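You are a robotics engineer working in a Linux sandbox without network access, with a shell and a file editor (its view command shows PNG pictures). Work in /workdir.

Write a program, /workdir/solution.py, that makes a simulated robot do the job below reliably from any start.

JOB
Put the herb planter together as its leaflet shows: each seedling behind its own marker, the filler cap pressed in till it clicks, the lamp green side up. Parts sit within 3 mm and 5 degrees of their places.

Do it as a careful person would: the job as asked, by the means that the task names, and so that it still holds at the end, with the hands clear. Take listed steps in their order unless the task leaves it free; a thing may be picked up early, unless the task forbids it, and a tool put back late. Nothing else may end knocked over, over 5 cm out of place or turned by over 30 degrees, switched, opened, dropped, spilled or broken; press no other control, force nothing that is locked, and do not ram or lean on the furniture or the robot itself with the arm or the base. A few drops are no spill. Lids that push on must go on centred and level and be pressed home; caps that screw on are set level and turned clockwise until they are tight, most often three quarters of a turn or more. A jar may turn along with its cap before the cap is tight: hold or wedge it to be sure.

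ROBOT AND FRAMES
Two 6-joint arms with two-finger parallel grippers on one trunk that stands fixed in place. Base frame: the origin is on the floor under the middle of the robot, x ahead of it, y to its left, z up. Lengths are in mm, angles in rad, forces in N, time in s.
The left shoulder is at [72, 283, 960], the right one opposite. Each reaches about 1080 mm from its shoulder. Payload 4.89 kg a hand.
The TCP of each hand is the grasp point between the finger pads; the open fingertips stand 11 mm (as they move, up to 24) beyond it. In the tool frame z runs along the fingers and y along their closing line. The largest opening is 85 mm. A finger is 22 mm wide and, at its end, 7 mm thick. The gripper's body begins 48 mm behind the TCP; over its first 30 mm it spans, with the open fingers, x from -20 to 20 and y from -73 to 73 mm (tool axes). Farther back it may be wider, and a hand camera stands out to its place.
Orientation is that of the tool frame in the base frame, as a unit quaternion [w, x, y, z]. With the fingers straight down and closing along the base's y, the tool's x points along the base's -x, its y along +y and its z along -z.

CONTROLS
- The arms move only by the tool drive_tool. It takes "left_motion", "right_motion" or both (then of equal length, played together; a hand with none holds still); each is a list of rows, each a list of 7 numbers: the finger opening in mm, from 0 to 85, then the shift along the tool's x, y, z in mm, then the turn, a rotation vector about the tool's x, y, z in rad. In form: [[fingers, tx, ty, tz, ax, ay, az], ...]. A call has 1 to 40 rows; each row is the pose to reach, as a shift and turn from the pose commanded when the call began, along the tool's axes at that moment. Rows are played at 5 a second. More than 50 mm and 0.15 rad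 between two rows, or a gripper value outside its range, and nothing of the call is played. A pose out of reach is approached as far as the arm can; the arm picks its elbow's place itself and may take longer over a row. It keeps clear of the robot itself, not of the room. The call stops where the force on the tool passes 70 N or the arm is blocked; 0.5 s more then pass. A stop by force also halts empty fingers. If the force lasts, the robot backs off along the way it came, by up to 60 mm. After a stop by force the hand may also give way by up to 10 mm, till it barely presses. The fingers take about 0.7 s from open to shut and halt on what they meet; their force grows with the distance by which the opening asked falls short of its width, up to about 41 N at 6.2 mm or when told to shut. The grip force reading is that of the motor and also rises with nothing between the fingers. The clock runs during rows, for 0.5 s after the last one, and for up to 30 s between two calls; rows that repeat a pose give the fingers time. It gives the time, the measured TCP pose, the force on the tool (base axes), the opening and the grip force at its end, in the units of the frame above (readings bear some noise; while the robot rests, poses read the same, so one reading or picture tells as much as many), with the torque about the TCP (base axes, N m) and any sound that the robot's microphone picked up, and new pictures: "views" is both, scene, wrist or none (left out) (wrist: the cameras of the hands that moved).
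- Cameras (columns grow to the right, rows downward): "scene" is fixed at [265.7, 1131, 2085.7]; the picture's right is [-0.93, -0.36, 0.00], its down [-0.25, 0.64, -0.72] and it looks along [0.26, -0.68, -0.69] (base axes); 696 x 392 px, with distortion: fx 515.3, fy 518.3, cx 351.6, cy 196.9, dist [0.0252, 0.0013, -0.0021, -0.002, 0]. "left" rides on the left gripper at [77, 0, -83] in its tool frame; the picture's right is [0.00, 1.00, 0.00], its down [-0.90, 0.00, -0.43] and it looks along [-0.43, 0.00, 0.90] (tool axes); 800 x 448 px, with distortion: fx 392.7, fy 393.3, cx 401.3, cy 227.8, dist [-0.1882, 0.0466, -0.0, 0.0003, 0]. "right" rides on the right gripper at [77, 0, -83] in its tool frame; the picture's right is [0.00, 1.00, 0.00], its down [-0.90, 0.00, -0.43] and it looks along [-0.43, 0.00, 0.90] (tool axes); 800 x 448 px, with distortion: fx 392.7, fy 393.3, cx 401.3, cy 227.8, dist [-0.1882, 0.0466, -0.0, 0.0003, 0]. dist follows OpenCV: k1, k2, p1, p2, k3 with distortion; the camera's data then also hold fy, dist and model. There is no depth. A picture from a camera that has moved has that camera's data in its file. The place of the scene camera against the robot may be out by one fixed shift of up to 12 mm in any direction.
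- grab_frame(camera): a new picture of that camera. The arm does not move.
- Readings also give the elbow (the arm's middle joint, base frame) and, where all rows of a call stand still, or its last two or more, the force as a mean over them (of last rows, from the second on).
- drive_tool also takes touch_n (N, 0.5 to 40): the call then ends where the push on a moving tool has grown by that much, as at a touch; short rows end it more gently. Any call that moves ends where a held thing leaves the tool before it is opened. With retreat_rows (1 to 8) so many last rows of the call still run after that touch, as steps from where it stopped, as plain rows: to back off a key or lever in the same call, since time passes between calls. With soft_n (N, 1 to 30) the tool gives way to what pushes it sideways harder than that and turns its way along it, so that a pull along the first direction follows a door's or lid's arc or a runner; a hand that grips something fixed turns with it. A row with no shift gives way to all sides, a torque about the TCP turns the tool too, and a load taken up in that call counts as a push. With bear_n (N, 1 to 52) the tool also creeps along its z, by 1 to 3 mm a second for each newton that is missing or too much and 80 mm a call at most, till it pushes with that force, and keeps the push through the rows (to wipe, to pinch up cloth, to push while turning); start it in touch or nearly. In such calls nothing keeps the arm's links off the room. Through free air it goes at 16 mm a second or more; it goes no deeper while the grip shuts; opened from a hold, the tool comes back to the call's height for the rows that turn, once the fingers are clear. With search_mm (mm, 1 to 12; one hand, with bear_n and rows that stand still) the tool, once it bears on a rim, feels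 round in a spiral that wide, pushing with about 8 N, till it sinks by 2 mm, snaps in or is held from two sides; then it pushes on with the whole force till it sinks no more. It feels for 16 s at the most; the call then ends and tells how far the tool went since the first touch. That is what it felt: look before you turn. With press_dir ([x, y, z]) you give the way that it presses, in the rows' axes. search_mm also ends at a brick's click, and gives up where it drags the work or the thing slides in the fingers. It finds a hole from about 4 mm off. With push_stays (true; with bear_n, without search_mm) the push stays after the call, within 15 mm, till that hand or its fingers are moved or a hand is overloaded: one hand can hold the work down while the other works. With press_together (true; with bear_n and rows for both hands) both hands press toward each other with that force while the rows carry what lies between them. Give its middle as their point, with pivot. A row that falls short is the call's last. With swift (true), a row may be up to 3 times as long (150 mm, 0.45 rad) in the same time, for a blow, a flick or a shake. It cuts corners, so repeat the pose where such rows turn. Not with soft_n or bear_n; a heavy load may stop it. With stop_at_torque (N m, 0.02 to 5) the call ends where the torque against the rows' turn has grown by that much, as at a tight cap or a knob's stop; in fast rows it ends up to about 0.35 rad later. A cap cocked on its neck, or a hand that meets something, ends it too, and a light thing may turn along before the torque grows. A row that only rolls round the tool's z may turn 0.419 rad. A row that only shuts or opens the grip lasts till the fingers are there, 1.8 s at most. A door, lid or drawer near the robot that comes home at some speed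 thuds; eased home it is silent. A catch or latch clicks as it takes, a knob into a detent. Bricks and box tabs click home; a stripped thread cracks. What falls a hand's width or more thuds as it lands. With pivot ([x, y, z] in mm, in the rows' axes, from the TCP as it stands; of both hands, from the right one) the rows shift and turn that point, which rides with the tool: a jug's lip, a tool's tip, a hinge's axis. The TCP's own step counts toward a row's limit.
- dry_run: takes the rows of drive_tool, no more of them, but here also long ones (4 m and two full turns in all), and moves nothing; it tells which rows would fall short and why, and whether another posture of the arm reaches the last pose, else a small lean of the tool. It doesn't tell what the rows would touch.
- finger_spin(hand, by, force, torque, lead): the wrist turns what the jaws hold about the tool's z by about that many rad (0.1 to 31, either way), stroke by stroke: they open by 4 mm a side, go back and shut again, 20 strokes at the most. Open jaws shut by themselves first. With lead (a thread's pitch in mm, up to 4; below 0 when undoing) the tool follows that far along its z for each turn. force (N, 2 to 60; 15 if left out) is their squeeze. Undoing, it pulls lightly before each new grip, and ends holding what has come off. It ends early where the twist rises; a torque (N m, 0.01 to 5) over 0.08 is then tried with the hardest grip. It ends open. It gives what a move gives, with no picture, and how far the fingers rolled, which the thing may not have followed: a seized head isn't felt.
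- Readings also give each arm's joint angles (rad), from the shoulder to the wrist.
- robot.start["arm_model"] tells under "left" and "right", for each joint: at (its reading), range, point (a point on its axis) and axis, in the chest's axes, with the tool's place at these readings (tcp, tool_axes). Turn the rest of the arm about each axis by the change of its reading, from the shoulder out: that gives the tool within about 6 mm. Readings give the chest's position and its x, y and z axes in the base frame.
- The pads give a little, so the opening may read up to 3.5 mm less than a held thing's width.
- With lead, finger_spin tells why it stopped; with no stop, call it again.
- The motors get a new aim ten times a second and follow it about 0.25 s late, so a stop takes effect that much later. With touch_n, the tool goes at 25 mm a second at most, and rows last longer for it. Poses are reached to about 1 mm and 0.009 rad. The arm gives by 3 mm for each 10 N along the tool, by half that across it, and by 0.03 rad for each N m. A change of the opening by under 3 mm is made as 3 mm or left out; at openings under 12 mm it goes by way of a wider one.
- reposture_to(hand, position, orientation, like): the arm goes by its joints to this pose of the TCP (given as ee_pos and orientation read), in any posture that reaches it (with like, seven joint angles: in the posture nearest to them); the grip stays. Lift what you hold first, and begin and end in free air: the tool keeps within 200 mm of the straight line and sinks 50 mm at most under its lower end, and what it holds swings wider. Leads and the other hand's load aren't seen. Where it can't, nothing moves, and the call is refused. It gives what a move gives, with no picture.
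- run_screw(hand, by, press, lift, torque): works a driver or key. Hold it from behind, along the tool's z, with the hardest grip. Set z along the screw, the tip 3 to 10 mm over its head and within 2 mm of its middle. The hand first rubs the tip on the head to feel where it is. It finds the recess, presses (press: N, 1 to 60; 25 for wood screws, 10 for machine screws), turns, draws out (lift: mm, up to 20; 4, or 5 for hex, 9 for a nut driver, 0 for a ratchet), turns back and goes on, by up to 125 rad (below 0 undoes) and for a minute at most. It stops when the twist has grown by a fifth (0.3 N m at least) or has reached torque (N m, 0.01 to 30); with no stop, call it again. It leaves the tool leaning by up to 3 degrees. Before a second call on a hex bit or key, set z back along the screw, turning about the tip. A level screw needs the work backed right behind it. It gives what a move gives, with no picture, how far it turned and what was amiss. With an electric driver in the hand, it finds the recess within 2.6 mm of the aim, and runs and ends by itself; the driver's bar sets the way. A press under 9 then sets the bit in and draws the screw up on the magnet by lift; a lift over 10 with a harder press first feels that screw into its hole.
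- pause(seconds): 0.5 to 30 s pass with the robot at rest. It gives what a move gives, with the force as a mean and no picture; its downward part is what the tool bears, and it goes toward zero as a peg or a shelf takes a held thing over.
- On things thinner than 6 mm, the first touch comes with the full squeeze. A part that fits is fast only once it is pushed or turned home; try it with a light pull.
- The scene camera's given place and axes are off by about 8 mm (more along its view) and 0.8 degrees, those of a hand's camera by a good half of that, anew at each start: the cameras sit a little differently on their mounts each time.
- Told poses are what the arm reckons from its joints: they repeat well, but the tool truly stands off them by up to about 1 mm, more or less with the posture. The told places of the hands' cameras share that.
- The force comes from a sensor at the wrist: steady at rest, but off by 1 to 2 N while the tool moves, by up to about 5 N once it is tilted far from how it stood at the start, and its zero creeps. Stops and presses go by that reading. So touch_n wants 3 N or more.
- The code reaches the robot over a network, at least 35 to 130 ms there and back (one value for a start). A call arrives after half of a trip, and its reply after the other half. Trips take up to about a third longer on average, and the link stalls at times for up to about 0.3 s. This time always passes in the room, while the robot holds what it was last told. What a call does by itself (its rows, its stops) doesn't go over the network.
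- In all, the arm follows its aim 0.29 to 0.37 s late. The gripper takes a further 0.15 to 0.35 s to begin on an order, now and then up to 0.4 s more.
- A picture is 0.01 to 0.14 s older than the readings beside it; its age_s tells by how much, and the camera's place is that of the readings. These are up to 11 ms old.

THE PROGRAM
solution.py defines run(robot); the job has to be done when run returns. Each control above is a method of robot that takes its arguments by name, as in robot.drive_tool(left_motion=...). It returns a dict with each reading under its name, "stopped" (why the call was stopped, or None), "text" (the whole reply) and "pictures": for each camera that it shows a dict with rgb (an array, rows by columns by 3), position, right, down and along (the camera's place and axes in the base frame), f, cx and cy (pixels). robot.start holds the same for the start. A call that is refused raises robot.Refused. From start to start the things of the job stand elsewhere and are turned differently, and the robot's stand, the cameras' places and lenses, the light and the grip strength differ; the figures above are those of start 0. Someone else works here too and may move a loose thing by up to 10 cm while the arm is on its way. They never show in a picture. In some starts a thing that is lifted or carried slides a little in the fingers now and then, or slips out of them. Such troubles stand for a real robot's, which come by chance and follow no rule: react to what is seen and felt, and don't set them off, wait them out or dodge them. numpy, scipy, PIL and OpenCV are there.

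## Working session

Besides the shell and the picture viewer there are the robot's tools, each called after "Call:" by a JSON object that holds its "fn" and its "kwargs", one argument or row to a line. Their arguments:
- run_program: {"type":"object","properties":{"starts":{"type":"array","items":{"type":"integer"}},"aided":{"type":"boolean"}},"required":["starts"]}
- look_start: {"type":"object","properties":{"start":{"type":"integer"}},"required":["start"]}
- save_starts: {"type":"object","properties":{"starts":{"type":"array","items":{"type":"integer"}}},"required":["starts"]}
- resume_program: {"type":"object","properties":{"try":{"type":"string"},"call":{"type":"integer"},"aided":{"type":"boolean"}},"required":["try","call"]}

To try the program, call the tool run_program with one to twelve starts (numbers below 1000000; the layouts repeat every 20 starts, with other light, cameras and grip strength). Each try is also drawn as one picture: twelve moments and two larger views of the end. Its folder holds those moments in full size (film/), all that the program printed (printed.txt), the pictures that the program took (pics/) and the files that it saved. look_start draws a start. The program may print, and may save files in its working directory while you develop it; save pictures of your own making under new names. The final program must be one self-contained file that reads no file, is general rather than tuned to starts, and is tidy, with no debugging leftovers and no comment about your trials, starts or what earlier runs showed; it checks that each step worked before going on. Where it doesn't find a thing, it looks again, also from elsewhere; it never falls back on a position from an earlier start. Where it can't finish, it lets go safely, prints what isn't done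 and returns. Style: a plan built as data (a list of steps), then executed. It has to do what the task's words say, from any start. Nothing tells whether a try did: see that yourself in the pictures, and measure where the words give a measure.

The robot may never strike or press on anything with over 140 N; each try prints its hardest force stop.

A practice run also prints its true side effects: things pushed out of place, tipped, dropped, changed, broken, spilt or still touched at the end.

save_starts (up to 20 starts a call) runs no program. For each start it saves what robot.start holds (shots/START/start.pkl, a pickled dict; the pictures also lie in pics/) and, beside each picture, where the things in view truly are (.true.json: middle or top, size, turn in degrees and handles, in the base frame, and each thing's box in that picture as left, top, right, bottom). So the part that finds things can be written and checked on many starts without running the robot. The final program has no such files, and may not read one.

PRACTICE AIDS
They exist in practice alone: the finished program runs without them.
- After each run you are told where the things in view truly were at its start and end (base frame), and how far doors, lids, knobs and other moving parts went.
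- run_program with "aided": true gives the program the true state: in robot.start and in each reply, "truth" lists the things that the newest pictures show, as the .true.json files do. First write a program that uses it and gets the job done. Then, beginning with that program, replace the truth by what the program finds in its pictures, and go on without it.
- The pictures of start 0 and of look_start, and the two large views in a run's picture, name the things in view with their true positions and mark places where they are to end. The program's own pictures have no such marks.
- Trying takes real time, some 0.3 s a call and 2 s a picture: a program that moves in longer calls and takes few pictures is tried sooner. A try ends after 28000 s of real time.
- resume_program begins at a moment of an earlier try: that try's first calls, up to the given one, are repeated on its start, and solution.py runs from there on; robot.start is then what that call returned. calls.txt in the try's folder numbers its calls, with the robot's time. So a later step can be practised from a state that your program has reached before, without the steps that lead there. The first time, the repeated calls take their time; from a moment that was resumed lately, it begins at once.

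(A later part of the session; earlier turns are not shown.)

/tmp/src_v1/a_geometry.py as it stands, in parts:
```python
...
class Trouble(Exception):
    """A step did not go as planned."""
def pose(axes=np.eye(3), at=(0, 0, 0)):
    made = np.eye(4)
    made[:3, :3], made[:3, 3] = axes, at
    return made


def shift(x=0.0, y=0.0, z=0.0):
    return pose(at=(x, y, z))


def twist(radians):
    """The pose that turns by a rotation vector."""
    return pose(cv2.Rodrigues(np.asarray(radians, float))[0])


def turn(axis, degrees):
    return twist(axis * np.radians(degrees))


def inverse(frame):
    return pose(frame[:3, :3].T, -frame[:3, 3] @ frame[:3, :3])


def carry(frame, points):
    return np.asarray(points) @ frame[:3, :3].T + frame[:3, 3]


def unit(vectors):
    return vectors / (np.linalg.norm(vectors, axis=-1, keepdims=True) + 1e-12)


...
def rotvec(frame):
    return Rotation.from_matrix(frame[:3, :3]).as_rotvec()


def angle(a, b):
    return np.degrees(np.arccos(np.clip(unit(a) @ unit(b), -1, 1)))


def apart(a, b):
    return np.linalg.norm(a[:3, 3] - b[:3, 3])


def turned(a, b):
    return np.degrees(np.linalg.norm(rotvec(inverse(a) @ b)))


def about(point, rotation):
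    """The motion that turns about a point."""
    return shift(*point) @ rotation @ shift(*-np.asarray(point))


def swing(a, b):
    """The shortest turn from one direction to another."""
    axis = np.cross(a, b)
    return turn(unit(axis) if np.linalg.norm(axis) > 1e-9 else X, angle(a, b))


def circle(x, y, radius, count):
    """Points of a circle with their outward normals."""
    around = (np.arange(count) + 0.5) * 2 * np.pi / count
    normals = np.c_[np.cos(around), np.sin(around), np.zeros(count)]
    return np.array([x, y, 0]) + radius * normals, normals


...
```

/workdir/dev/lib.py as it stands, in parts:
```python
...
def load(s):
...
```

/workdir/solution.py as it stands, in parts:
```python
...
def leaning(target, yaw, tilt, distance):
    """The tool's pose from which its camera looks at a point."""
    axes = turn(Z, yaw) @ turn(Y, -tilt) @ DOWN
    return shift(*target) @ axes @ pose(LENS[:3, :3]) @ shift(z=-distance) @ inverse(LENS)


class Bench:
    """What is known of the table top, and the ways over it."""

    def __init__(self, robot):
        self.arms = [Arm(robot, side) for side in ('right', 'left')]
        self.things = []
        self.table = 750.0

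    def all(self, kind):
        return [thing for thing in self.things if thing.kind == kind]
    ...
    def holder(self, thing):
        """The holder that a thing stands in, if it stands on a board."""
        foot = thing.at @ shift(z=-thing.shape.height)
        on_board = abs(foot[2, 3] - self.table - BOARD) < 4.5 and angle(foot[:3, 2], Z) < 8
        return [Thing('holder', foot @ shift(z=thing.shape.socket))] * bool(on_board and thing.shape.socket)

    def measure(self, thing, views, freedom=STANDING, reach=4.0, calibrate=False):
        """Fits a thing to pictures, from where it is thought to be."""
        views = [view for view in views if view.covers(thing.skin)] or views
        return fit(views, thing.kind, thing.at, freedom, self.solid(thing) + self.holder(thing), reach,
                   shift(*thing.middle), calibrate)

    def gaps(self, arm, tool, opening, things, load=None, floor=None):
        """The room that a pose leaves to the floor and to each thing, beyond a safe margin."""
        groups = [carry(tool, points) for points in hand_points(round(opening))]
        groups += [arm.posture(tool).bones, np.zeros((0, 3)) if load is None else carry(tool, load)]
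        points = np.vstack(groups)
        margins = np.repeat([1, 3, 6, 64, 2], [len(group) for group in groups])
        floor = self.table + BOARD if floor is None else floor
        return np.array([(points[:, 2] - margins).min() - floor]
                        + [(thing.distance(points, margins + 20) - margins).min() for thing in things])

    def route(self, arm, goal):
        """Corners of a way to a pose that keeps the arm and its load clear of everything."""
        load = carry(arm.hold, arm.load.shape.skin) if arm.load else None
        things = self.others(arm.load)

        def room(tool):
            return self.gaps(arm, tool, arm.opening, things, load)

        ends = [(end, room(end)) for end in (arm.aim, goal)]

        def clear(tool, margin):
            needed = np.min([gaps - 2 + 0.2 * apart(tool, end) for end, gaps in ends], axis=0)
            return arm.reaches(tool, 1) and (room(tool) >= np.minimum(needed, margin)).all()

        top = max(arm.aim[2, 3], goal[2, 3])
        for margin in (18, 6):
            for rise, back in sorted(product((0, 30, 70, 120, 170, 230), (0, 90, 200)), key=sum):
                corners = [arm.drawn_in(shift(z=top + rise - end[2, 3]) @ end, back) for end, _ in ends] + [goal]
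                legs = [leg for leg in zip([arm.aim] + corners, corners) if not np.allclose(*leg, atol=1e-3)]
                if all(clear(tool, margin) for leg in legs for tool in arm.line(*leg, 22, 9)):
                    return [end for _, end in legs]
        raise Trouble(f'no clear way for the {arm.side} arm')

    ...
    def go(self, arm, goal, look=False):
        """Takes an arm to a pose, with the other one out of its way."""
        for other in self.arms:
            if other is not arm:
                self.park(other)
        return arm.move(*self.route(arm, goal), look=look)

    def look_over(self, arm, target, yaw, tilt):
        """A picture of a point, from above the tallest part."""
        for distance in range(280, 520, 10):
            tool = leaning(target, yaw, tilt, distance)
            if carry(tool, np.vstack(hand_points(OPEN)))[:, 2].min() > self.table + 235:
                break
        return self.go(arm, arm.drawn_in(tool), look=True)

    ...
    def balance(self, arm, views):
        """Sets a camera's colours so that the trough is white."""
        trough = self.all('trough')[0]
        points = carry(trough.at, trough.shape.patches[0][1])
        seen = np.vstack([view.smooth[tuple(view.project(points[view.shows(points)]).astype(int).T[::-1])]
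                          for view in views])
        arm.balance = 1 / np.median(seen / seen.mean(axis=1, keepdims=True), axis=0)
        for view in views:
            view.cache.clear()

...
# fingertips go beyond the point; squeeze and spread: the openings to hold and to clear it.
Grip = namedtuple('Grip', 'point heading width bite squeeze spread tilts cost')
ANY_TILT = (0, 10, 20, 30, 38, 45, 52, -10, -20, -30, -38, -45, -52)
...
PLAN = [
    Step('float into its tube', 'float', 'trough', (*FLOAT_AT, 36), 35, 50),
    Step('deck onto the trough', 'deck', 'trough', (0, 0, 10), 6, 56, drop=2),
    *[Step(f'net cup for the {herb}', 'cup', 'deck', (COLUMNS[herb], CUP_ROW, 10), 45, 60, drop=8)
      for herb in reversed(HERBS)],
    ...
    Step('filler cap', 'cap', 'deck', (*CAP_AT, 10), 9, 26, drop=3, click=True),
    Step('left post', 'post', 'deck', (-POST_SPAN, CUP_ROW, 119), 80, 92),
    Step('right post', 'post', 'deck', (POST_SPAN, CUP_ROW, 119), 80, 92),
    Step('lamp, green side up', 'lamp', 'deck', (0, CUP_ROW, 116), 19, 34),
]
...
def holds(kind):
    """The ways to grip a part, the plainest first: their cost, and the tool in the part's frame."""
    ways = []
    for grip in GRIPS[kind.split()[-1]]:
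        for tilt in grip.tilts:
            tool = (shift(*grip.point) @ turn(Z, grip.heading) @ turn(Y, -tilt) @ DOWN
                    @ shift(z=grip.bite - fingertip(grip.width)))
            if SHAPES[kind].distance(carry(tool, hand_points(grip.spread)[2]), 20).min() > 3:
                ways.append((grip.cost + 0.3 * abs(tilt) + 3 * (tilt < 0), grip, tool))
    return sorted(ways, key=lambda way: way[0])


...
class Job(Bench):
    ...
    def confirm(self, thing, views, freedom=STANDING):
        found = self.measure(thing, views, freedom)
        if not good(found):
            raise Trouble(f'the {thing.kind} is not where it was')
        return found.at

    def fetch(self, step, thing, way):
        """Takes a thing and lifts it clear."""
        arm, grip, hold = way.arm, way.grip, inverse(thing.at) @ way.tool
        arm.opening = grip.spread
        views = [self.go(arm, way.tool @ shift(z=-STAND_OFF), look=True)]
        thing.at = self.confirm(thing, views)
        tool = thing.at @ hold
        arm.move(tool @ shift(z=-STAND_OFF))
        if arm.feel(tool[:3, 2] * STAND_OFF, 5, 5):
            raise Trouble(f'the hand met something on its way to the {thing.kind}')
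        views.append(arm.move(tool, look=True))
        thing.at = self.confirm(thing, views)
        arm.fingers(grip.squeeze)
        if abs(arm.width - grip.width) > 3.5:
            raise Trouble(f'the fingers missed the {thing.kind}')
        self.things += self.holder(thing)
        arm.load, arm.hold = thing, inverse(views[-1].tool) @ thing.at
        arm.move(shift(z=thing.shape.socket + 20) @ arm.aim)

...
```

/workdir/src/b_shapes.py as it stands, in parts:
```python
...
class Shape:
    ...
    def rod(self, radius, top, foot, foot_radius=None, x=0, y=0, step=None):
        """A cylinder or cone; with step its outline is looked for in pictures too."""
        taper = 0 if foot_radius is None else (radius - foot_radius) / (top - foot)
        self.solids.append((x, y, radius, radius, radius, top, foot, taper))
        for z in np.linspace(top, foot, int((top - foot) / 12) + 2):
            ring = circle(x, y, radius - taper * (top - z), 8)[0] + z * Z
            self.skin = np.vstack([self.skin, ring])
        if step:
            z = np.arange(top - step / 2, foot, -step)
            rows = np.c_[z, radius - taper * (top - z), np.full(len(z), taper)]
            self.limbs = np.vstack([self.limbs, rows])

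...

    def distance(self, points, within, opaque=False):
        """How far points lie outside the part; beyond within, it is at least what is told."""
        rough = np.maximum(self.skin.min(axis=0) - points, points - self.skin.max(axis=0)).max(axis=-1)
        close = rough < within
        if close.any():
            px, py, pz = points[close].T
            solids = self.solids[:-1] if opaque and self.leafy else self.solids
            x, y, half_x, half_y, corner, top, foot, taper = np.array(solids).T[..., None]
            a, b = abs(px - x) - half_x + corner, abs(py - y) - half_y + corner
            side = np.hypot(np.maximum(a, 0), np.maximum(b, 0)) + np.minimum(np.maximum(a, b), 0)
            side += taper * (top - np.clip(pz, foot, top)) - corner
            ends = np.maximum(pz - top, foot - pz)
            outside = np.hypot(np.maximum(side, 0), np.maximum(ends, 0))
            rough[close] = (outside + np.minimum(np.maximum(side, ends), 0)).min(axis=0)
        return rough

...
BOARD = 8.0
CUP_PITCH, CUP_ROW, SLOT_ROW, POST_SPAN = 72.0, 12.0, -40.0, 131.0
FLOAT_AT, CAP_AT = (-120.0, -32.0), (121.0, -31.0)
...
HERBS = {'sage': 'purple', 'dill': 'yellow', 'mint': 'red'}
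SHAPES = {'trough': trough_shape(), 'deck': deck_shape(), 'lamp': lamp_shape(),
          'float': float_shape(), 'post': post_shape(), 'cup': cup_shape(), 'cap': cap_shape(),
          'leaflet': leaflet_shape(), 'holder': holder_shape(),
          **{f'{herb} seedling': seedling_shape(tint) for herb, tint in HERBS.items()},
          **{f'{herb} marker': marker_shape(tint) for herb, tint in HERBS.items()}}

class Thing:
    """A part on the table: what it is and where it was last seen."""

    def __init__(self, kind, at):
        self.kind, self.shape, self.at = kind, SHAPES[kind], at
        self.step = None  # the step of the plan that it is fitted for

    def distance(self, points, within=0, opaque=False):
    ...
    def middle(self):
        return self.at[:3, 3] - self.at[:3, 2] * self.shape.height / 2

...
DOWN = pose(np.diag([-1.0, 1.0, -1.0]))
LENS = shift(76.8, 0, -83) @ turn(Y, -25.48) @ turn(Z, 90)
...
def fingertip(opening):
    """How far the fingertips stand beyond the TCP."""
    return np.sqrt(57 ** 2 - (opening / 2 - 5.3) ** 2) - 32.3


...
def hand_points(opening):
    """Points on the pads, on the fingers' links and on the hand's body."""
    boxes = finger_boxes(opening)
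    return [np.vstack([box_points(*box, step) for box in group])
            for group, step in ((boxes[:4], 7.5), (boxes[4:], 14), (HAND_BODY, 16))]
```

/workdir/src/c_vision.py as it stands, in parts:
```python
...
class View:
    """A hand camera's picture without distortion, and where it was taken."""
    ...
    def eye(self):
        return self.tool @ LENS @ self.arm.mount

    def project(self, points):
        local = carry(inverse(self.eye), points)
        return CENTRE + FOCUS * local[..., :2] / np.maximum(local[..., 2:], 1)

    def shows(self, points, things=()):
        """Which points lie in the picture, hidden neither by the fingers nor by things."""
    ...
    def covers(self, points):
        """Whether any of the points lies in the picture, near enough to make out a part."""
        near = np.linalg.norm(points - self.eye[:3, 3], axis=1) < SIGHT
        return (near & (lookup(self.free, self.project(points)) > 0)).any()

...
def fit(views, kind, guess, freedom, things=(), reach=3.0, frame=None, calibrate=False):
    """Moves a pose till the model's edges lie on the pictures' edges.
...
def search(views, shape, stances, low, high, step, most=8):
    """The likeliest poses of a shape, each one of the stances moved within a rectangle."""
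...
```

View /workdir/v/leaf003.png

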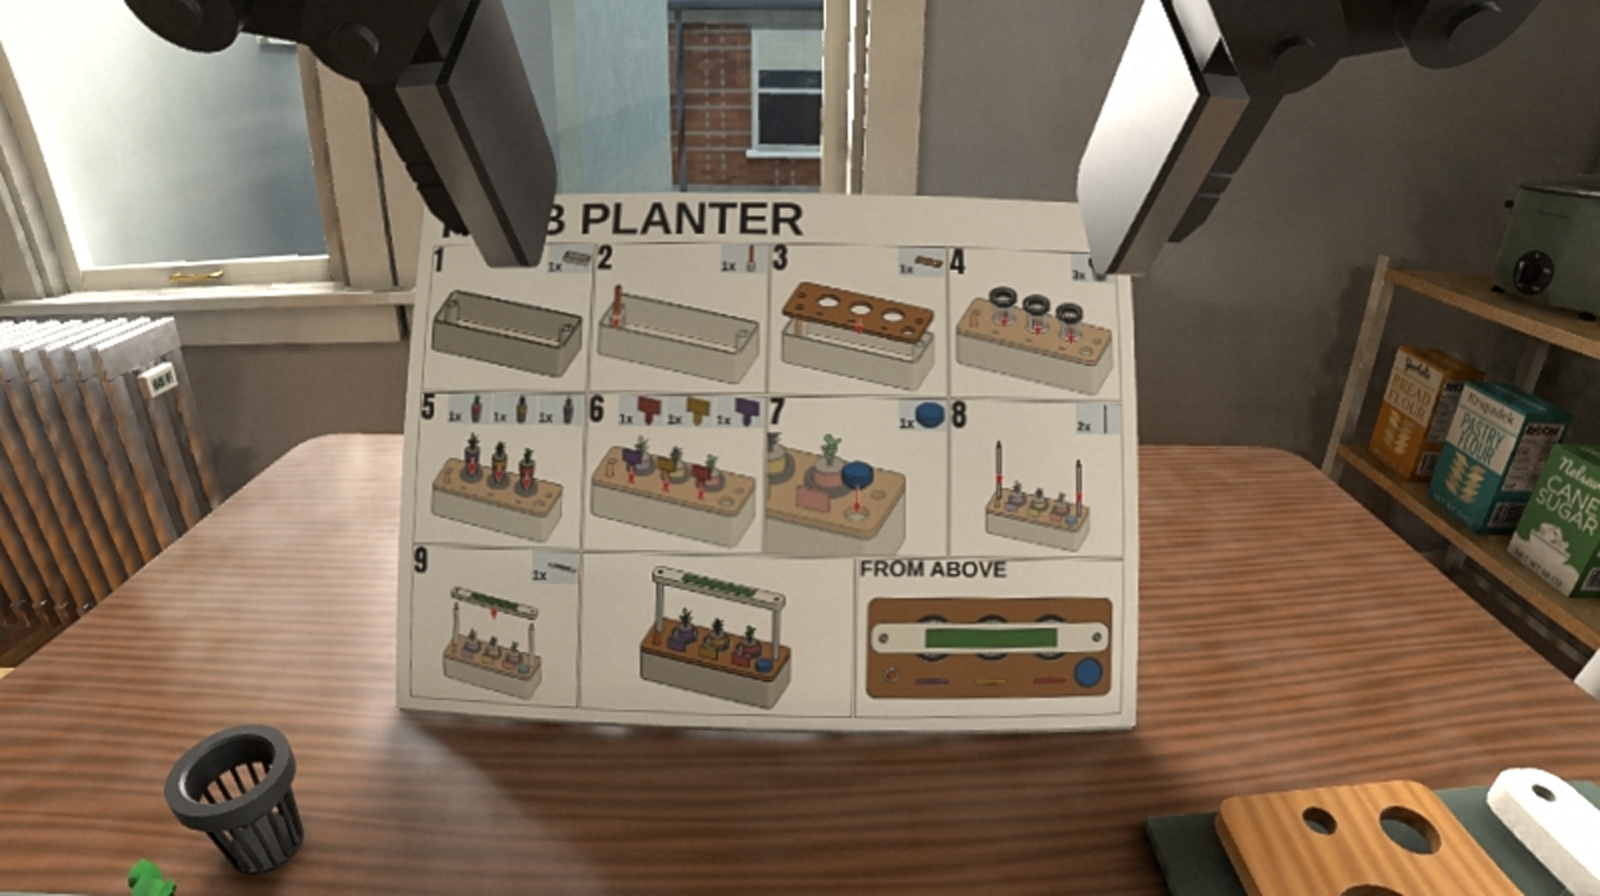

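```bash
cd /workdir; python - <<'E'
import json,glob
for s in range(20):
    T={}
    for f in sorted(glob.glob(f'shots/{s}/pics/*.true.json')):
        for t in json.load(open(f))['things']:
            T[(t['name'],tuple(t['centre']))]=t
    tr=[t for t in T.values() if t['name']=='planter trough'][0]
    print(s,'trough',tr['centre'],tr['yaw'],'|',' '.join(f"{t['centre'][0]:.0f},{t['centre'][1]:.0f},{t['centre'][2]:.0f}/t{t['tilt']}/y{t['yaw']:.0f}" for t in T.values() if t['name']=='net cup'),'|',[ (t['centre'][:2],t['yaw'],t['tilt']) for t in T.values() if t['name'] in('grow lamp','planter deck')], len(T))
E
```

```text
0 trough [790.0, 0.0, 787.0] -90.0 | 675,280,785/t0/y-90 750,280,785/t0/y-90 940,277,773/t78/y71 | [([790.0, -255.0], 0.0, 0), ([790.0, -367.0], 0.0, 0)] 16
1 trough [790.0, 50.0, 787.0] -90.0 | 675,330,785/t0/y-90 750,330,785/t0/y-90 1014,385,777/t0/y-29 | [([790.0, -205.0], 0.0, 0), ([790.0, -317.0], 0.0, 0)] 16
2 trough [790.0, 50.0, 787.0] -90.0 | 675,330,785/t0/y-90 750,330,785/t0/y-90 920,309,777/t0/y-134 | [([790.0, -205.0], 0.0, 0), ([790.0, -317.0], 0.0, 0)] 16
3 trough [790.0, 100.0, 787.0] -90.0 | 675,380,785/t0/y-90 750,380,785/t0/y-90 1029,410,777/t0/y11 | [([790.0, -155.0], 0.0, 0), ([790.0, -267.0], 0.0, 0)] 16
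4 trough [790.0, -50.0, 787.0] -90.0 | 675,230,785/t0/y-90 750,230,785/t0/y-90 907,280,773/t77/y158 | [([803.0, -305.0], 0.0, 0), ([804.0, -417.0], 0.0, 0)] 16
5 trough [790.0, 150.0, 787.0] -90.0 | 673,433,785/t0/y-89 748,435,785/t0/y-89 963,281,777/t0/y129 | [([790.0, -105.0], 0.0, 0), ([790.0, -217.0], 0.0, 0)] 16
6 trough [790.0, 0.0, 787.0] -90.0 | 675,280,785/t0/y-90 750,280,785/t0/y-90 825,280,785/t0/y-90 | [([790.0, -255.0], 0.0, 0), ([790.0, -367.0], 0.0, 0)] 16
7 trough [790.0, 50.0, 787.0] -90.0 | 675,330,785/t0/y-90 750,330,785/t0/y-90 872,502,777/t0/y64 | [([790.0, -205.0], 0.0, 0), ([790.0, -317.0], 0.0, 0)] 16
8 trough [790.0, 50.0, 787.0] -90.0 | 675,330,785/t0/y-90 750,330,785/t0/y-90 926,327,773/t78/y85 | [([790.0, -205.0], 0.0, 0), ([790.0, -317.0], 0.0, 0)] 16
9 trough [790.0, 100.0, 787.0] -90.0 | 675,380,785/t0/y-90 750,380,785/t0/y-90 995,450,777/t0/y-159 | [([790.0, -155.0], 0.0, 0), ([790.0, -267.0], 0.0, 0)] 16
10 trough [790.0, 0.0, 787.0] -90.0 | 675,280,785/t0/y-90 750,280,785/t0/y-90 801,464,777/t0/y-103 | [([790.0, -255.0], 0.0, 0), ([790.0, -367.0], 0.0, 0)] 16
11 trough [790.0, 0.0, 787.0] -90.0 | 675,280,785/t0/y-90 750,280,785/t0/y-90 963,15,777/t0/y135 | [([790.0, -255.0], 0.0, 0), ([790.0, -367.0], 0.0, 0)] 16
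12 trough [790.0, -50.0, 787.0] -90.0 | 675,230,785/t0/y-90 750,230,785/t0/y-90 773,415,777/t0/y163 | [([790.0, -305.0], 0.0, 0), ([790.0, -417.0], 0.0, 0)] 16
13 trough [790.0, 50.0, 787.0] -90.0 | 675,330,785/t0/y-90 750,330,785/t0/y-90 796,515,777/t0/y-116 | [([790.0, -205.0], 0.0, 0), ([790.0, -317.0], 0.0, 0)] 16
14 trough [790.0, 100.0, 787.0] -90.0 | 675,380,785/t0/y-90 750,380,785/t0/y-90 999,474,777/t0/y74 | [([790.0, -155.0], 0.0, 0), ([790.0, -267.0], 0.0, 0)] 16
15 trough [790.0, 0.0, 787.0] -90.0 | 675,280,785/t0/y-90 750,280,785/t0/y-90 825,280,785/t0/y-90 | [([790.0, -255.0], 0.0, 0), ([790.0, -367.0], 0.0, 0)] 16
16 trough [790.0, 50.0, 787.0] -90.0 | 675,330,785/t0/y-90 750,330,785/t0/y-90 1019,383,777/t0/y116 | [([790.0, -205.0], 0.0, 0), ([790.0, -317.0], 0.0, 0)] 16
17 trough [790.0, 100.0, 787.0] -90.0 | 675,380,785/t0/y-90 750,380,785/t0/y-90 870,370,785/t0/y82 | [([790.0, -155.0], 0.0, 0), ([790.0, -267.0], 0.0, 0)] 16
18 trough [790.0, -50.0, 787.0] -90.0 | 673,234,785/t0/y-92 748,232,785/t0/y-92 975,-28,777/t0/y152 | [([790.0, -305.0], 0.0, 0), ([790.0, -417.0], 0.0, 0)] 16
19 trough [790.0, 50.0, 787.0] -90.0 | 663,329,785/t0/y-86 738,334,785/t0/y-86 813,338,785/t0/y-86 | [([790.0, -205.0], 0.0, 0), ([790.0, -317.0], 0.0, 0)] 16
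```

```bash
cd /workdir; grep -v "fit#\|^ *[0-9.]* view" runs/020_start6/trace.txt | cut -c1-330 | sed -n '1,12p;38,80p'
```

```text
  31.7 STATE 16 deck onto the trough
  31.7 STEP deck onto the trough right cost 8.2 tilt 0 (np.float64(183.13018868172037), np.float64(0.28267052113087077))
  31.9   call 20 right {'touch_n': 5} [789.7, -290.1, 792.2] F [0.2, -0.1, 0.4] w 62.0 62.3 0.0 
  32.0   call 21 right {} [789.8, -290.1, 792.3] F [-0.2, -0.4, 0.1] w 62.0 62.3 0.1 
  32.1   call 22 right {} [789.8, -290.1, 792.4] F [0.0, -1.3, 1.7] w 0.0 50.8 38.2 
  32.2   call 28 right {'touch_n': 4} [756.1, -0.0, 893.7] F [0.5, -0.7, -2.0] w 0.0 50.8 38.2 
  32.2   call 29 right {'touch_n': 6} [756.5, -0.1, 855.7] F [0.1, -0.5, -1.6] w 0.0 50.8 38.2 
  32.3   call 30 right {'touch_n': 4} [756.1, -0.2, 847.3] F [0.3, -0.3, -1.2] w 0.0 50.8 38.1 {'stopped': "stopped in row 8 (right hand): the force on the tool changed by as much as was asked; the commanded pose now lies on the row's line, as far along as t", 'stopped in row 8 (right hand)': "the force on the tool changed by as
  32.3    lowered deck onto the trough left -2.4 True early 0.0
  32.3   call 31 right {} [756.1, -0.2, 847.4] F [0.0, -0.7, -0.1] w 62.0 62.3 0.0 
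  32.3    placed [ 0.42 -0.13 -2.13] 0.24949491703370533
  32.3 STATE 32 sage marker
  34.8   OFF call 68 right aim [ 904.82 -417.44  862.43] off [1.28 0.24 1.47] [-0.08 -0.26 -0.16] None
  34.9   call 70 right {'touch_n': 5} [905.2, -416.1, 794.3] F [-0.3, -0.5, 1.0] w 48.0 48.1 0.0 
  34.9   call 71 right {} [905.2, -416.1, 794.2] F [-0.3, -0.2, 0.8] w 48.0 48.1 0.1 
  35.0   call 72 right {} [905.2, -416.1, 794.3] F [0.0, -0.5, 1.0] w 33.0 36.0 16.6 
  35.6   call 79 right {'touch_n': 4} [758.8, -120.6, 865.7] F [0.6, -0.4, 0.8] w 33.0 36.0 17.1 {'stopped': "stopped in row 10 (right hand): the force on the tool changed by as much as was asked; the commanded pose now lies on the row's line, as far along as ", 'stopped in row 10 (right hand)': "the force on the tool changed by
  35.6    lowered filler cap left 3.7 True early 0.0
  35.6   call 80 right {} [758.8, -120.6, 865.7] F [0.5, -0.4, -0.1] w 48.0 47.6 0.0 
  35.7    placed [ 0.42 -0.27  4.95] 0.09230335818528253
  36.1   call 83 right {'touch_n': 4} [758.6, -120.2, 872.3] F [0.1, -0.4, 0.9] w 0.0 0.0 28.6 {'stopped': "stopped in row 14 (right hand): the force on the tool changed by as much as was asked; the commanded pose now lies on the row's line, as far along as ", 'stopped in row 14 (right hand)': "the force on the tool changed by a
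  36.1   call 84 right {'bear_n': 15} [758.3, -120.3, 871.0] F [-3.8, -2.1, 15.1] w 0.0 0.0 28.7 {'heard': 'snap'}
  36.1 0]
right_orientation: [0.004, -0.132, 0.991, 0.0]
right_contact_force: [-3.8, -2.1, 15.1]
right_mean force: [-3.08, -1.74, 12.94]
right_ft_torque: [0.0, 0.18, 0.02]
right_grip_width: 0.0
right_finger_force: 28.7
right_joint angles: [0.229, 0.747, 0.0, 1.243, 1.997, 1.573, -0.037]
right_elbow: [339.9, -348.1, 1272.1]
right joints allow a turn about the tool's z of: [2.967, -2.967]
chest position: [-0.3, 0.2, 960.0]
chest axes: [[1.0, 0.0, 0.0005], [0.0, 1.0, 0.0], [-0.0005, 0.0, 1.0]]
heard: snap
  36.1   call 85 right {'bear_n': 25} [758.3, -120.3, 870.9] F [-5.6, -2.4, 24.2] w 0.0 0.0 28.7 
  36.1 , 870.9]
right_orientation: [0.004, -0.132, 0.991, 0.0]
right_contact_force: [-5.6, -2.4, 24.2]
right_mean force: [-5.49, -2.33, 23.37]
right_ft_torque: [0.01, 0.2, 0.01]
right_grip_width: 0.0
right_finger_force: 28.7
right_joint angles: [0.229, 0.747, 0.0, 1.244, 2.0, 1.573, -0.037]
right_elbow: [339.9, -348.1, 1272.1]
right joints allow a turn about the tool's z of: [2.967, -2.967]
chest position: [-0.7, -0.0, 960.2]
chest axes: [[1.0, 0.0, 0.0007], [0.0, 1.0, -0.0001], [-0.0007, 0.0001, 1.0]]
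  36.1   call 86 right {'bear_n': 35} [758.4, -120.3, 870.9] F [-10.5, -3.6, 36.0] w 0.0 0.0 29.1 
  36.1 ]
right_orientation: [0.004, -0.132, 0.991, -0.001]
right_contact_force: [-10.5, -3.6, 36.0]
right_mean force: [-8.74, -3.2, 33.57]
right_ft_torque: [-0.06, 0.42, 0.01]
right_grip_width: 0.0
```

```bash
cd /workdir; grep "fit#" runs/020_start6/trace.txt | cut -c1-200 | head -24; echo; grep "fit#" runs/019_start6/trace.txt | cut -c1-200 | tail -14; echo; grep "fit#" runs/020_start39/trace.txt | cut -c1-200 | tail -8
```

```text
   3.7   fit#0 deck [0, 1, 2] [ 786.35 -255.34  779.67] d [ 0.35 -0.34 -0.33] [ 0.05 -0.2  -0.02] e0.98 c0.92 n605
   3.8   fit#1 deck [0, 1, 2] [ 715.86 -255.36  779.66] d [-0.14 -0.36 -0.34] [ 0.05 -0.2  -0.04] e0.59 c0.89 n607
   4.6   fit#8 deck [0, 1, 2, 3, 4, 5] [ 790.56 -255.26  780.2 ] d [4.21 0.08 0.53] [-0.03  0.1   0.01] e1.00 c0.96 n1211
   4.7   fit#9 deck [0, 1, 2, 3, 4, 5] [ 790.57 -255.27  780.21] d [ 0.   -0.    0.01] [-0.  0.  0.] e1.00 c0.96 n1211
  10.4   fit#10 trough [0, 1, 2, 3, 4, 5] [790.57  -0.1  825.36] d [-2.43  2.9   0.15] [-0.   -0.2  -0.03] e0.94 c1.00 n496
  10.5   fit#11 trough [0, 1, 2, 3, 4, 5] [790.6   -0.07 825.36] d [-2.4   2.93  0.16] [ 0.04 -0.15 -0.02] e0.58 c1.00 n511
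  10.8   fit#15 trough [2] [983.77 332.96 825.67] d [ 1.77 -0.04  0.46] [-0.1   0.23  0.61] e0.38 c0.86 n47
  11.7   fit#18 trough [6, 7, 8, 9, 10, 11] [790.48  -0.32 827.19] d [-0.09 -0.22  1.83] [-0.01  0.24  0.02] e0.94 c0.98 n623
  11.8   fit#19 trough [6, 7, 8, 9, 10, 11] [790.48  -0.32 827.17] d [ 0.    0.   -0.01] [0.   0.01 0.01] e0.94 c0.98 n624
  13.1   fit#20 float [0, 1, 2, 3, 4, 5] [ 820.18 -420.34  863.53] d [-0.82  0.66 -2.65] [ 0.05 -0.19  0.  ] e0.86 c0.96 n417
  15.1   fit#28 cup [6, 7, 8, 11] [675.1  279.87 815.72] d [ 1.1  -1.13  0.55] [0.14 0.05 0.  ] e0.70 c0.94 n297
  15.2   fit#29 cup [6, 7, 8, 10, 11] [750.24 279.98 815.54] d [ 1.24 -1.02  0.37] [-0.04  0.05  0.  ] e0.74 c0.82 n346
  15.3   fit#30 cup [6, 7, 8, 10, 11] [825.36 280.06 815.09] d [ 1.36  2.06 -0.09] [-0.11 -0.13  0.  ] e0.73 c0.75 n413
  15.3   fit#31 cup [10] [ 868.14 -457.84  815.44] d [-0.86 -0.84  0.27] [ 0.02 -0.05  0.  ] e0.56 c0.42 n15
  16.0   fit#35 sage seedling [6, 7, 8, 11] [675.19 204.79 828.  ] d [ 1.19  1.79 -0.17] [ 0.11 -0.04  0.  ] e0.72 c0.95 n218
  16.5   fit#37 dill seedling [6, 7, 8, 10, 11] [750.53 204.85 828.05] d [ 1.53  1.85 -0.12] [0.16 0.06 0.  ] e0.71 c0.95 n253
  17.1   fit#39 mint seedling [6, 7, 8, 10, 11] [825.51 204.76 827.5 ] d [ 1.51  1.76 -0.67] [-0.03  0.2   0.  ] e0.75 c0.94 n246
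  17.6   fit#41 sage marker [6, 7, 8, 11] [675.18 360.07 812.63] d [-1.82  1.07  0.46] [ 0.   -0.37 -0.43] e0.83 c0.96 n164
  18.2   fit#42 dill marker [6, 7, 8, 10, 11] [750.19 360.03 812.3 ] d [1.19 1.03 0.12] [-0.12 -0.51 -0.24] e0.89 c0.83 n180
  19.2   fit#46 mint marker [6, 7, 8, 10, 11] [825.18 360.26 812.51] d [1.18 1.26 0.34] [-0.39 -0.55 -1.04] e0.69 c0.77 n232
  19.5   fit#47 cap [0, 1, 3, 4, 5] [ 905.16 -417.31  777.17] d [ 0.16  0.69 -2.01] [ 0.08 -0.22  0.  ] e0.66 c0.87 n142
  20.8   fit#48 post [0, 1, 2, 3, 4, 5] [ 735.45 -420.31  957.12] d [-1.55  0.69 -2.06] [-0.01 -0.05  0.  ] e0.82 c0.70 n467
  20.9   fit#49 post [0, 1, 2, 3, 4, 5] [ 665.31 -420.17  957.18] d [ 0.31 -2.17 -2.  ] [ 0.01 -0.1   0.  ] e0.77 c0.70 n374
  22.0   fit#56 lamp [0, 1, 2, 3, 4, 5] [ 790.61 -367.23  786.41] d [-2.39 -0.23 -1.76] [-0.04 -0.11 -0.01] e0.93 c0.82 n1276

  40.7   fit#97 deck [37] [791.22   0.26 837.97] d [0.04 0.21 0.28] [0.08 0.06 0.07] e0.84 c0.89 n132
  40.8   fit#98 sage seedling [38] [803.09  72.36 930.66] d [ 0.29 -0.12 -0.94] [ 0.43 -0.47  0.  ] e0.69 c0.72 n35
  40.8   fit#99 deck [38] [791.3    0.19 837.99] d [ 0.08 -0.07  0.03] [0.04 0.02 0.02] e0.84 c0.88 n131
  40.9   fit#100 sage seedling [39] [803.58  71.19 930.03] d [ 0.19 -0.06 -0.53] [-0.03 -0.21 -0.  ] e0.74 c0.70 n35
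  40.9   fit#101 deck [39] [791.21   0.2  837.97] d [-0.09  0.01 -0.02] [0.01 0.03 0.01] e0.93 c0.88 n131
  41.1   fit#102 sage seedling [41] [800.26  73.03 864.37] d [-2.8   0.91  1.11] [-0.09 -0.24 -0.  ] e0.87 c0.63 n20
  41.7   fit#103 dill seedling [42] [750.93 204.71 828.61] d [ 0.4  -0.15  0.31] [ 0.05 -0.07 -0.  ] e0.84 c0.97 n35
  41.8   fit#104 dill seedling [42, 43] [751.33 204.7  828.14] d [ 0.4  -0.01 -0.48] [0.01 0.01 0.  ] e0.85 c0.98 n88
  42.3   fit#105 dill seedling [44] [804.41   1.13 929.8 ] d [ 0.57  0.01 -0.03] [-0.4  -0.47 -0.01] e0.69 c0.88 n40
  42.3   fit#106 deck [44] [791.25   0.27 838.02] d [0.05 0.07 0.05] [-0.04 -0.01 -0.07] e0.93 c0.89 n68
  42.4   fit#107 dill seedling [45] [803.84   0.97 929.83] d [ 0.43  0.05 -0.97] [-0.44 -0.12 -0.  ] e0.68 c0.88 n34
  42.4   fit#108 deck [45] [791.27   0.19 837.96] d [ 0.01 -0.08 -0.07] [-0.   -0.01 -0.03] e0.94 c0.88 n69
  42.5   fit#109 dill seedling [46] [803.18  -0.32 930.33] d [ 0.25 -0.09 -0.6 ] [-0.06  0.09  0.  ] e0.68 c0.88 n34
  42.5   fit#110 deck [46] [791.18   0.17 837.87] d [-0.09 -0.02 -0.09] [-0.01 -0.02  0.03] e0.94 c0.88 n69

  30.4   fit#68 deck [14] [790.51  48.87 889.81] d [ 0.65 -0.35 -0.12] [-0.09 -0.13 -0.23] e0.75 c0.77 n80
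  30.5   fit#69 deck [15] [789.75  49.45 834.17] d [-0.23  0.99 -0.35] [-0.18 -0.15 -0.07] e0.98 c0.73 n147
  32.3   fit#70 post [16] [ 663.62 -369.58  958.22] d [-1.59  0.08  1.56] [0.03 0.23 0.  ] e0.83 c0.70 n96
  32.4   fit#71 post [16, 17] [ 665.45 -370.04  956.63] d [ 1.83 -0.46 -1.58] [ 0.16  0.36 -0.  ] e0.89 c0.70 n189
  32.7   fit#72 post [18] [ 801.56  179.59 1045.81] d [-0.35  0.07  0.01] [ 0.35 -0.44  0.  ] e0.86 c0.70 n92
  32.7   fit#73 deck [18] [790.15  49.94 834.38] d [ 0.17  1.48 -0.15] [ 0.01 -0.01  0.04] e0.96 c0.97 n75
  32.8   fit#74 post [19] [ 802.04  181.25 1044.97] d [ 0.03  0.26 -0.08] [-0.07 -0.02  0.  ] e0.89 c0.70 n93
  32.8   fit#75 deck [19] [790.18  49.79 834.23] d [ 0.03 -0.15 -0.15] [ 0.01 -0.01 -0.  ] e0.96 c0.97 n75
```

```bash
cd /workdir; cp -r src /tmp/src_v2; python - <<'E'
import re
p='src/b_shapes.py'; s=open(p).read()
s=s.replace("ring = circle(x, y, radius - taper * (top - z), 8)[0] + z * Z","ring = circle(x, y, radius - taper * (top - z), 10)[0] + z * Z")
s=s.replace('''    def distance(self, points, within, opaque=False):
        """How far points lie outside the part;''','''    def resting(self, lean, yaw):
        """Its pose with its middle over the origin and its lowest point at height zero."""
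        at = turn(Z, yaw) @ lean @ shift(z=self.height / 2)
        return shift(z=-carry(at, self.skin)[:, 2].min()) @ at

    def distance(self, points, within, opaque=False):
        """How far points lie outside the part;''')
s=s.replace('''    def __init__(self, kind, at):
        self.kind, self.shape, self.at = kind, SHAPES[kind], at
        self.step = None  # the step of the plan that it is fitted for
''','''    def __init__(self, kind, at=None):
        self.kind, self.shape, self.at = kind, SHAPES[kind], at
        self.home = None       # where it was last picked up
        self.fitted = False    # it is a part of the planter now
        self.doubtful = False  # it has to be looked for before anything else is done
''')
open(p,'w').write(s)
E
cat > src/d_arms.py <<'E'

# ---------------------------------------------------------------- the arms

OPEN = 85.0
Posture = namedtuple('Posture', 'slack roll pan aslant bones')


class Arm:
    """One arm with its hand, its camera and what it holds."""

    def __init__(self, robot, side):
        self.robot, self.side = robot, side
        self.sign = 1 if side == 'left' else -1
        self.shoulder = np.array([60.0, 420.0 * self.sign, 960.0])
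        self.mount, self.balance = np.eye(4), np.ones(3)
        self.calibrated = False
        self.opening = OPEN
        self.grip = None     # the grip in use, from the approach till the hand is clear again
        self.load = None     # the thing in the hand
        self.gripped = None  # its pose in the tool's frame as it was taken
        self.hold = None     # that pose as it was last seen
        self.setbacks = 0    # troubles since it was taken
        self.sounds = ''     # what was heard since then
        self.read(robot.start)
        self.aim = self.at

    def read(self, reply):
        w, x, y, z = reply[f'{self.side}_orientation']
        self.at = pose(Rotation.from_quat([x, y, z, w]).as_matrix(), reply[f'{self.side}_ee_pos'])
        self.width = reply[f'{self.side}_grip_width']
        self.sounds += str(reply.get('heard') or '')
        self.reply = reply
        if self.load:
            self.load.at = self.at @ self.hold

    def posture(self, tool):
        """The reach left at a pose, the turns of the last and the first joint, how far the tool
        leans out of the arm's plane, and points in the links."""
        along = tool[:3, 2]
        wrist = tool[:3, 3] - 242 * along
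        x, y, _ = wrist - self.shoulder
        pan = np.arctan2(y, x) + self.sign * np.arcsin(134 / max(np.hypot(x, y), 135))
        left = np.array([-np.sin(pan), np.cos(pan), 0])
        pivot = unit(np.cross(along, left))
        knee = wrist - 100 * pivot
        end = knee + 134 * self.sign * left
        span, line = np.linalg.norm(end - self.shoulder), unit(end - self.shoulder)
        near = (span ** 2 + 425 ** 2 - 392 ** 2) / (2 * span)
        elbow = self.shoulder + near * line + np.sqrt(max(425 ** 2 - near ** 2, 0)) * np.cross(line, left)
        roll = np.arctan2(-tool[:3, 0] @ np.cross(pivot, along), -tool[:3, 0] @ pivot)
        bones = [a + np.arange(count)[:, None] / count * (b - a) for a, b, count in (
            (wrist + 50 * along, wrist, 1), (wrist, knee, 3), (knee, end, 3), (end, elbow, 9))]
        return Posture(817 - span, np.degrees(roll), np.degrees(pan), 90 - angle(along, left), np.vstack(bones))

    def reaches(self, tool, spare=4):
        if angle(tool[:3, 2], -Z) > 80 - spare:
            return False
        posture = self.posture(tool)
        return spare <= posture.slack < 520 and abs(posture.roll) < 170 - spare and abs(posture.aslant) < 62 - spare

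    def drawn_in(self, tool, by=0):
        """A pose moved toward the shoulder by so much, or as far as it takes to reach it."""
        toward = unit((self.shoulder - tool[:3, 3]) * [1, 1, 0])
        while by < 400 and self.posture(shift(*toward * by) @ tool).slack < 4:
            by += 8
        return shift(*toward * by) @ tool

    def bearing(self, tool):
        """A pose's place, its turn about the upright as the last joint is wound, and its lean after that."""
        level, posture = swing(tool[:3, 2], -Z) @ tool, self.posture(tool)
        yaw = np.degrees(np.arctan2(-level[1, 0], -level[0, 0]))
        yaw += 360 * round((posture.pan + posture.roll - yaw) / 360)
        return np.r_[tool[:3, 3], yaw, rotvec(turn(Z, -yaw) @ tool @ inverse(DOWN))]

    def line(self, start, goal, stride, swivel=6, eased=False):
        """Poses on the way to a goal; what hangs upright at both ends stays upright."""
        a, b = self.bearing(start), self.bearing(goal)
        turning = abs(b[3] - a[3]) + np.degrees(np.linalg.norm(b[4:] - a[4:]))
        steps = max(apart(start, goal) / stride, turning / swivel, 0.1) * (1.5 if eased else 1)
        shares = np.linspace(0, 1, int(np.ceil(steps)) + 1)[1:]
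        if eased:
            shares = shares ** 2 * (3 - 2 * shares)
        return [shift(*c[:3]) @ turn(Z, c[3]) @ twist(c[4:]) @ DOWN for c in a + shares[:, None] * (b - a)]

    def drive(self, poses, views='none', **guards):
        """Plays poses as rows. Tells why it was stopped, if it was."""
        while poses:
            count = min([40] + [k for k, tool in enumerate(poses) if k and turned(self.aim, tool) > 150])
            played, poses = poses[:count], poses[count:]
            steps = [inverse(self.aim) @ tool for tool in played]
            rows = [[float(value) for value in (self.opening, *step[:3, 3], *rotvec(step))] for step in steps]
            try:
                self.read(self.robot.drive_tool(**{f'{self.side}_motion': rows},
                                                views='none' if poses else views, **guards))
            except self.robot.Refused as refusal:
                raise Trouble(f'a move of the {self.side} arm was refused: {refusal}') from None
            astray = apart(played[-1], self.at) > 4 or turned(played[-1], self.at) > 2
            self.aim = self.at if astray or self.reply['stopped'] else played[-1]
            if self.reply['stopped']:
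                return self.reply['stopped']
        return None

    def move(self, *goals, look=False):
        """Goes through free air by straight lines, and takes a picture at the end if asked."""
        for corners in (goals, goals[-1:]):
            poses = [self.aim]
            for goal in corners:
                poses += self.line(poses[-1], goal, 35 if self.load else 45, eased=True)
            stopped = self.drive(poses[1:] + poses[-1:], views='wrist' if look else 'none')
            if stopped:
                raise Trouble(f'the {self.side} arm was {stopped}')
            if self.aim is not self.at:
                break
        if apart(self.at, goals[-1]) > 8:
            raise Trouble(f'the {self.side} arm fell short')
        if len(poses) > 3:
            self.aim = shift(*0.6 * (self.at[:3, 3] - self.aim[:3, 3])) @ self.aim
        return View(self.reply['pictures'][self.side], self) if look else None

    def look(self):
        return View(self.robot.grab_frame(camera=self.side)['pictures'][self.side], self)

    def trim(self, goal, within=0.25):
        """Goes to a pose close by, making up for what the arm lags behind its aim."""
        for _ in range(3):
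            self.move(shift(*self.aim[:3, 3] - self.at[:3, 3]) @ goal)
            if apart(self.at, goal) < within:
                break

    def feel(self, way, stride, force=5):
        """Goes straight by so much, or till it touches something. Tells why it stopped, if it did."""
        start, was = self.aim, self.at[:3, 3]
        stopped = self.drive(self.line(start, shift(*way) @ start, stride), touch_n=force)
        if touched(stopped):
            self.aim = shift(*unit(way) * (unit(way) @ (self.at[:3, 3] - was))) @ start
        return stopped

    def push(self, force, **search):
        """Presses straight down on what it touches."""
        self.drive([self.aim] * 6, bear_n=force, press_dir=[float(-v) for v in self.aim[2, :3]], **search)
        self.aim = self.at

    def fingers(self, opening):
        self.opening = opening
        for _ in range(3):
            if not self.drive([self.aim] * 4):
                break


def touched(stopped):
    return 'as was asked' in (stopped or '')
E
cat > src/e_bench.py <<'E'

# ---------------------------------------------------------------- the table top

TABLE = np.array([(590, -720), (1100, 720)])  # where parts are looked for
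# Likely errors of a pose, as fit takes them.
STANDING = (0.5, 0.5, 6, 3, 3, 1.5)  # of a part that was sighted upright
TUMBLED = (6, 6, 6, 4, 4, 5)         # of one that was sighted in another way
KNOWN = (0.7, 0.7, 3, 2.5, 2.5, 0.6)  # of one that was measured before
STEADY = (0.15, 0.15, 0.6, 2, 2, 0.6)  # of the planter
# Pictures of the left half of the table, as x, y, yaw and tilt; those of the right half mirror them.
SWEEPS = [[(780, y, 0, 20) for y in (460, 240, 20)],
          [(690, y, 25, -10) for y in (520, 300, 80)] + [(950, y, -30, 15) for y in (80, 300, 520)]]
# Pictures of one spot, as yaw and tilt.
ALL_ROUND = ((-70, 10), (0, -10), (70, 10))
FAR_APART = ((-75, 28), (0, -20), (75, 28))
FROM_THE_FRONT = ((-40, 30), (0, 35), (40, 30))


def good(found):
    return found.edges > 0.56 and found.colours > 0.55 and found.count > 20


def leaning(target, yaw, tilt, distance):
    """The tool's pose from which its camera looks at a point."""
    axes = turn(Z, yaw) @ turn(Y, -tilt) @ DOWN
    return shift(*target) @ axes @ pose(LENS[:3, :3]) @ shift(z=-distance) @ inverse(LENS)


def spins(shape, at):
    """The poses that look like a given one, that one first where the part is not round."""
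    if shape.rounded:
        level = np.degrees(np.arctan2(-at[2, 1], -at[2, 0])) if angle(at[:3, 2], Z) > 10 else 0
        return [at @ turn(Z, level + spin) for spin in range(0, 360, 15)]
    return [at, at @ turn(Z, 180)] if shape.half_turn else [at]


def nearest(shape, seat, at):
    """Of the poses that look like seat, the one that is the least turn away from at."""
    if shape.rounded:
        return pose((swing(at[:3, 2], seat[:3, 2]) @ at)[:3, :3], seat[:3, 3])
    return min(spins(shape, seat), key=lambda spun: turned(spun, at))


class Bench:
    """What is known of the table top, and the ways over it."""

    def __init__(self, robot, kinds):
        self.arms = [Arm(robot, side) for side in ('right', 'left')]
        self.things = []
        self.missing = [Thing(kind) for kind in kinds]
        self.letdowns = []  # grips that failed: the part's kind, its pose and the tool's
        self.table = 750.0

    def all(self, kind):
        return [thing for thing in self.things if thing.kind == kind]

    def others(self, *left_out):
        return [thing for thing in self.things if thing not in left_out]

    def solid(self, *left_out):
        """The parts, which can hide one another."""
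        return [thing for thing in self.others(*left_out) if thing.kind not in ('holder', 'leaflet')]

    def holder(self, thing):
        """The holder that a thing stands in, if it stands on a board."""
        foot = thing.at @ shift(z=-thing.shape.height)
        on_board = abs(foot[2, 3] - self.table - BOARD) < 4.5 and angle(foot[:3, 2], Z) < 8
        return [Thing('holder', foot @ shift(z=thing.shape.socket))] * bool(on_board and thing.shape.socket)

    def relocate(self, thing, at):
        """Notes a thing's new pose; the planter moves as a whole."""
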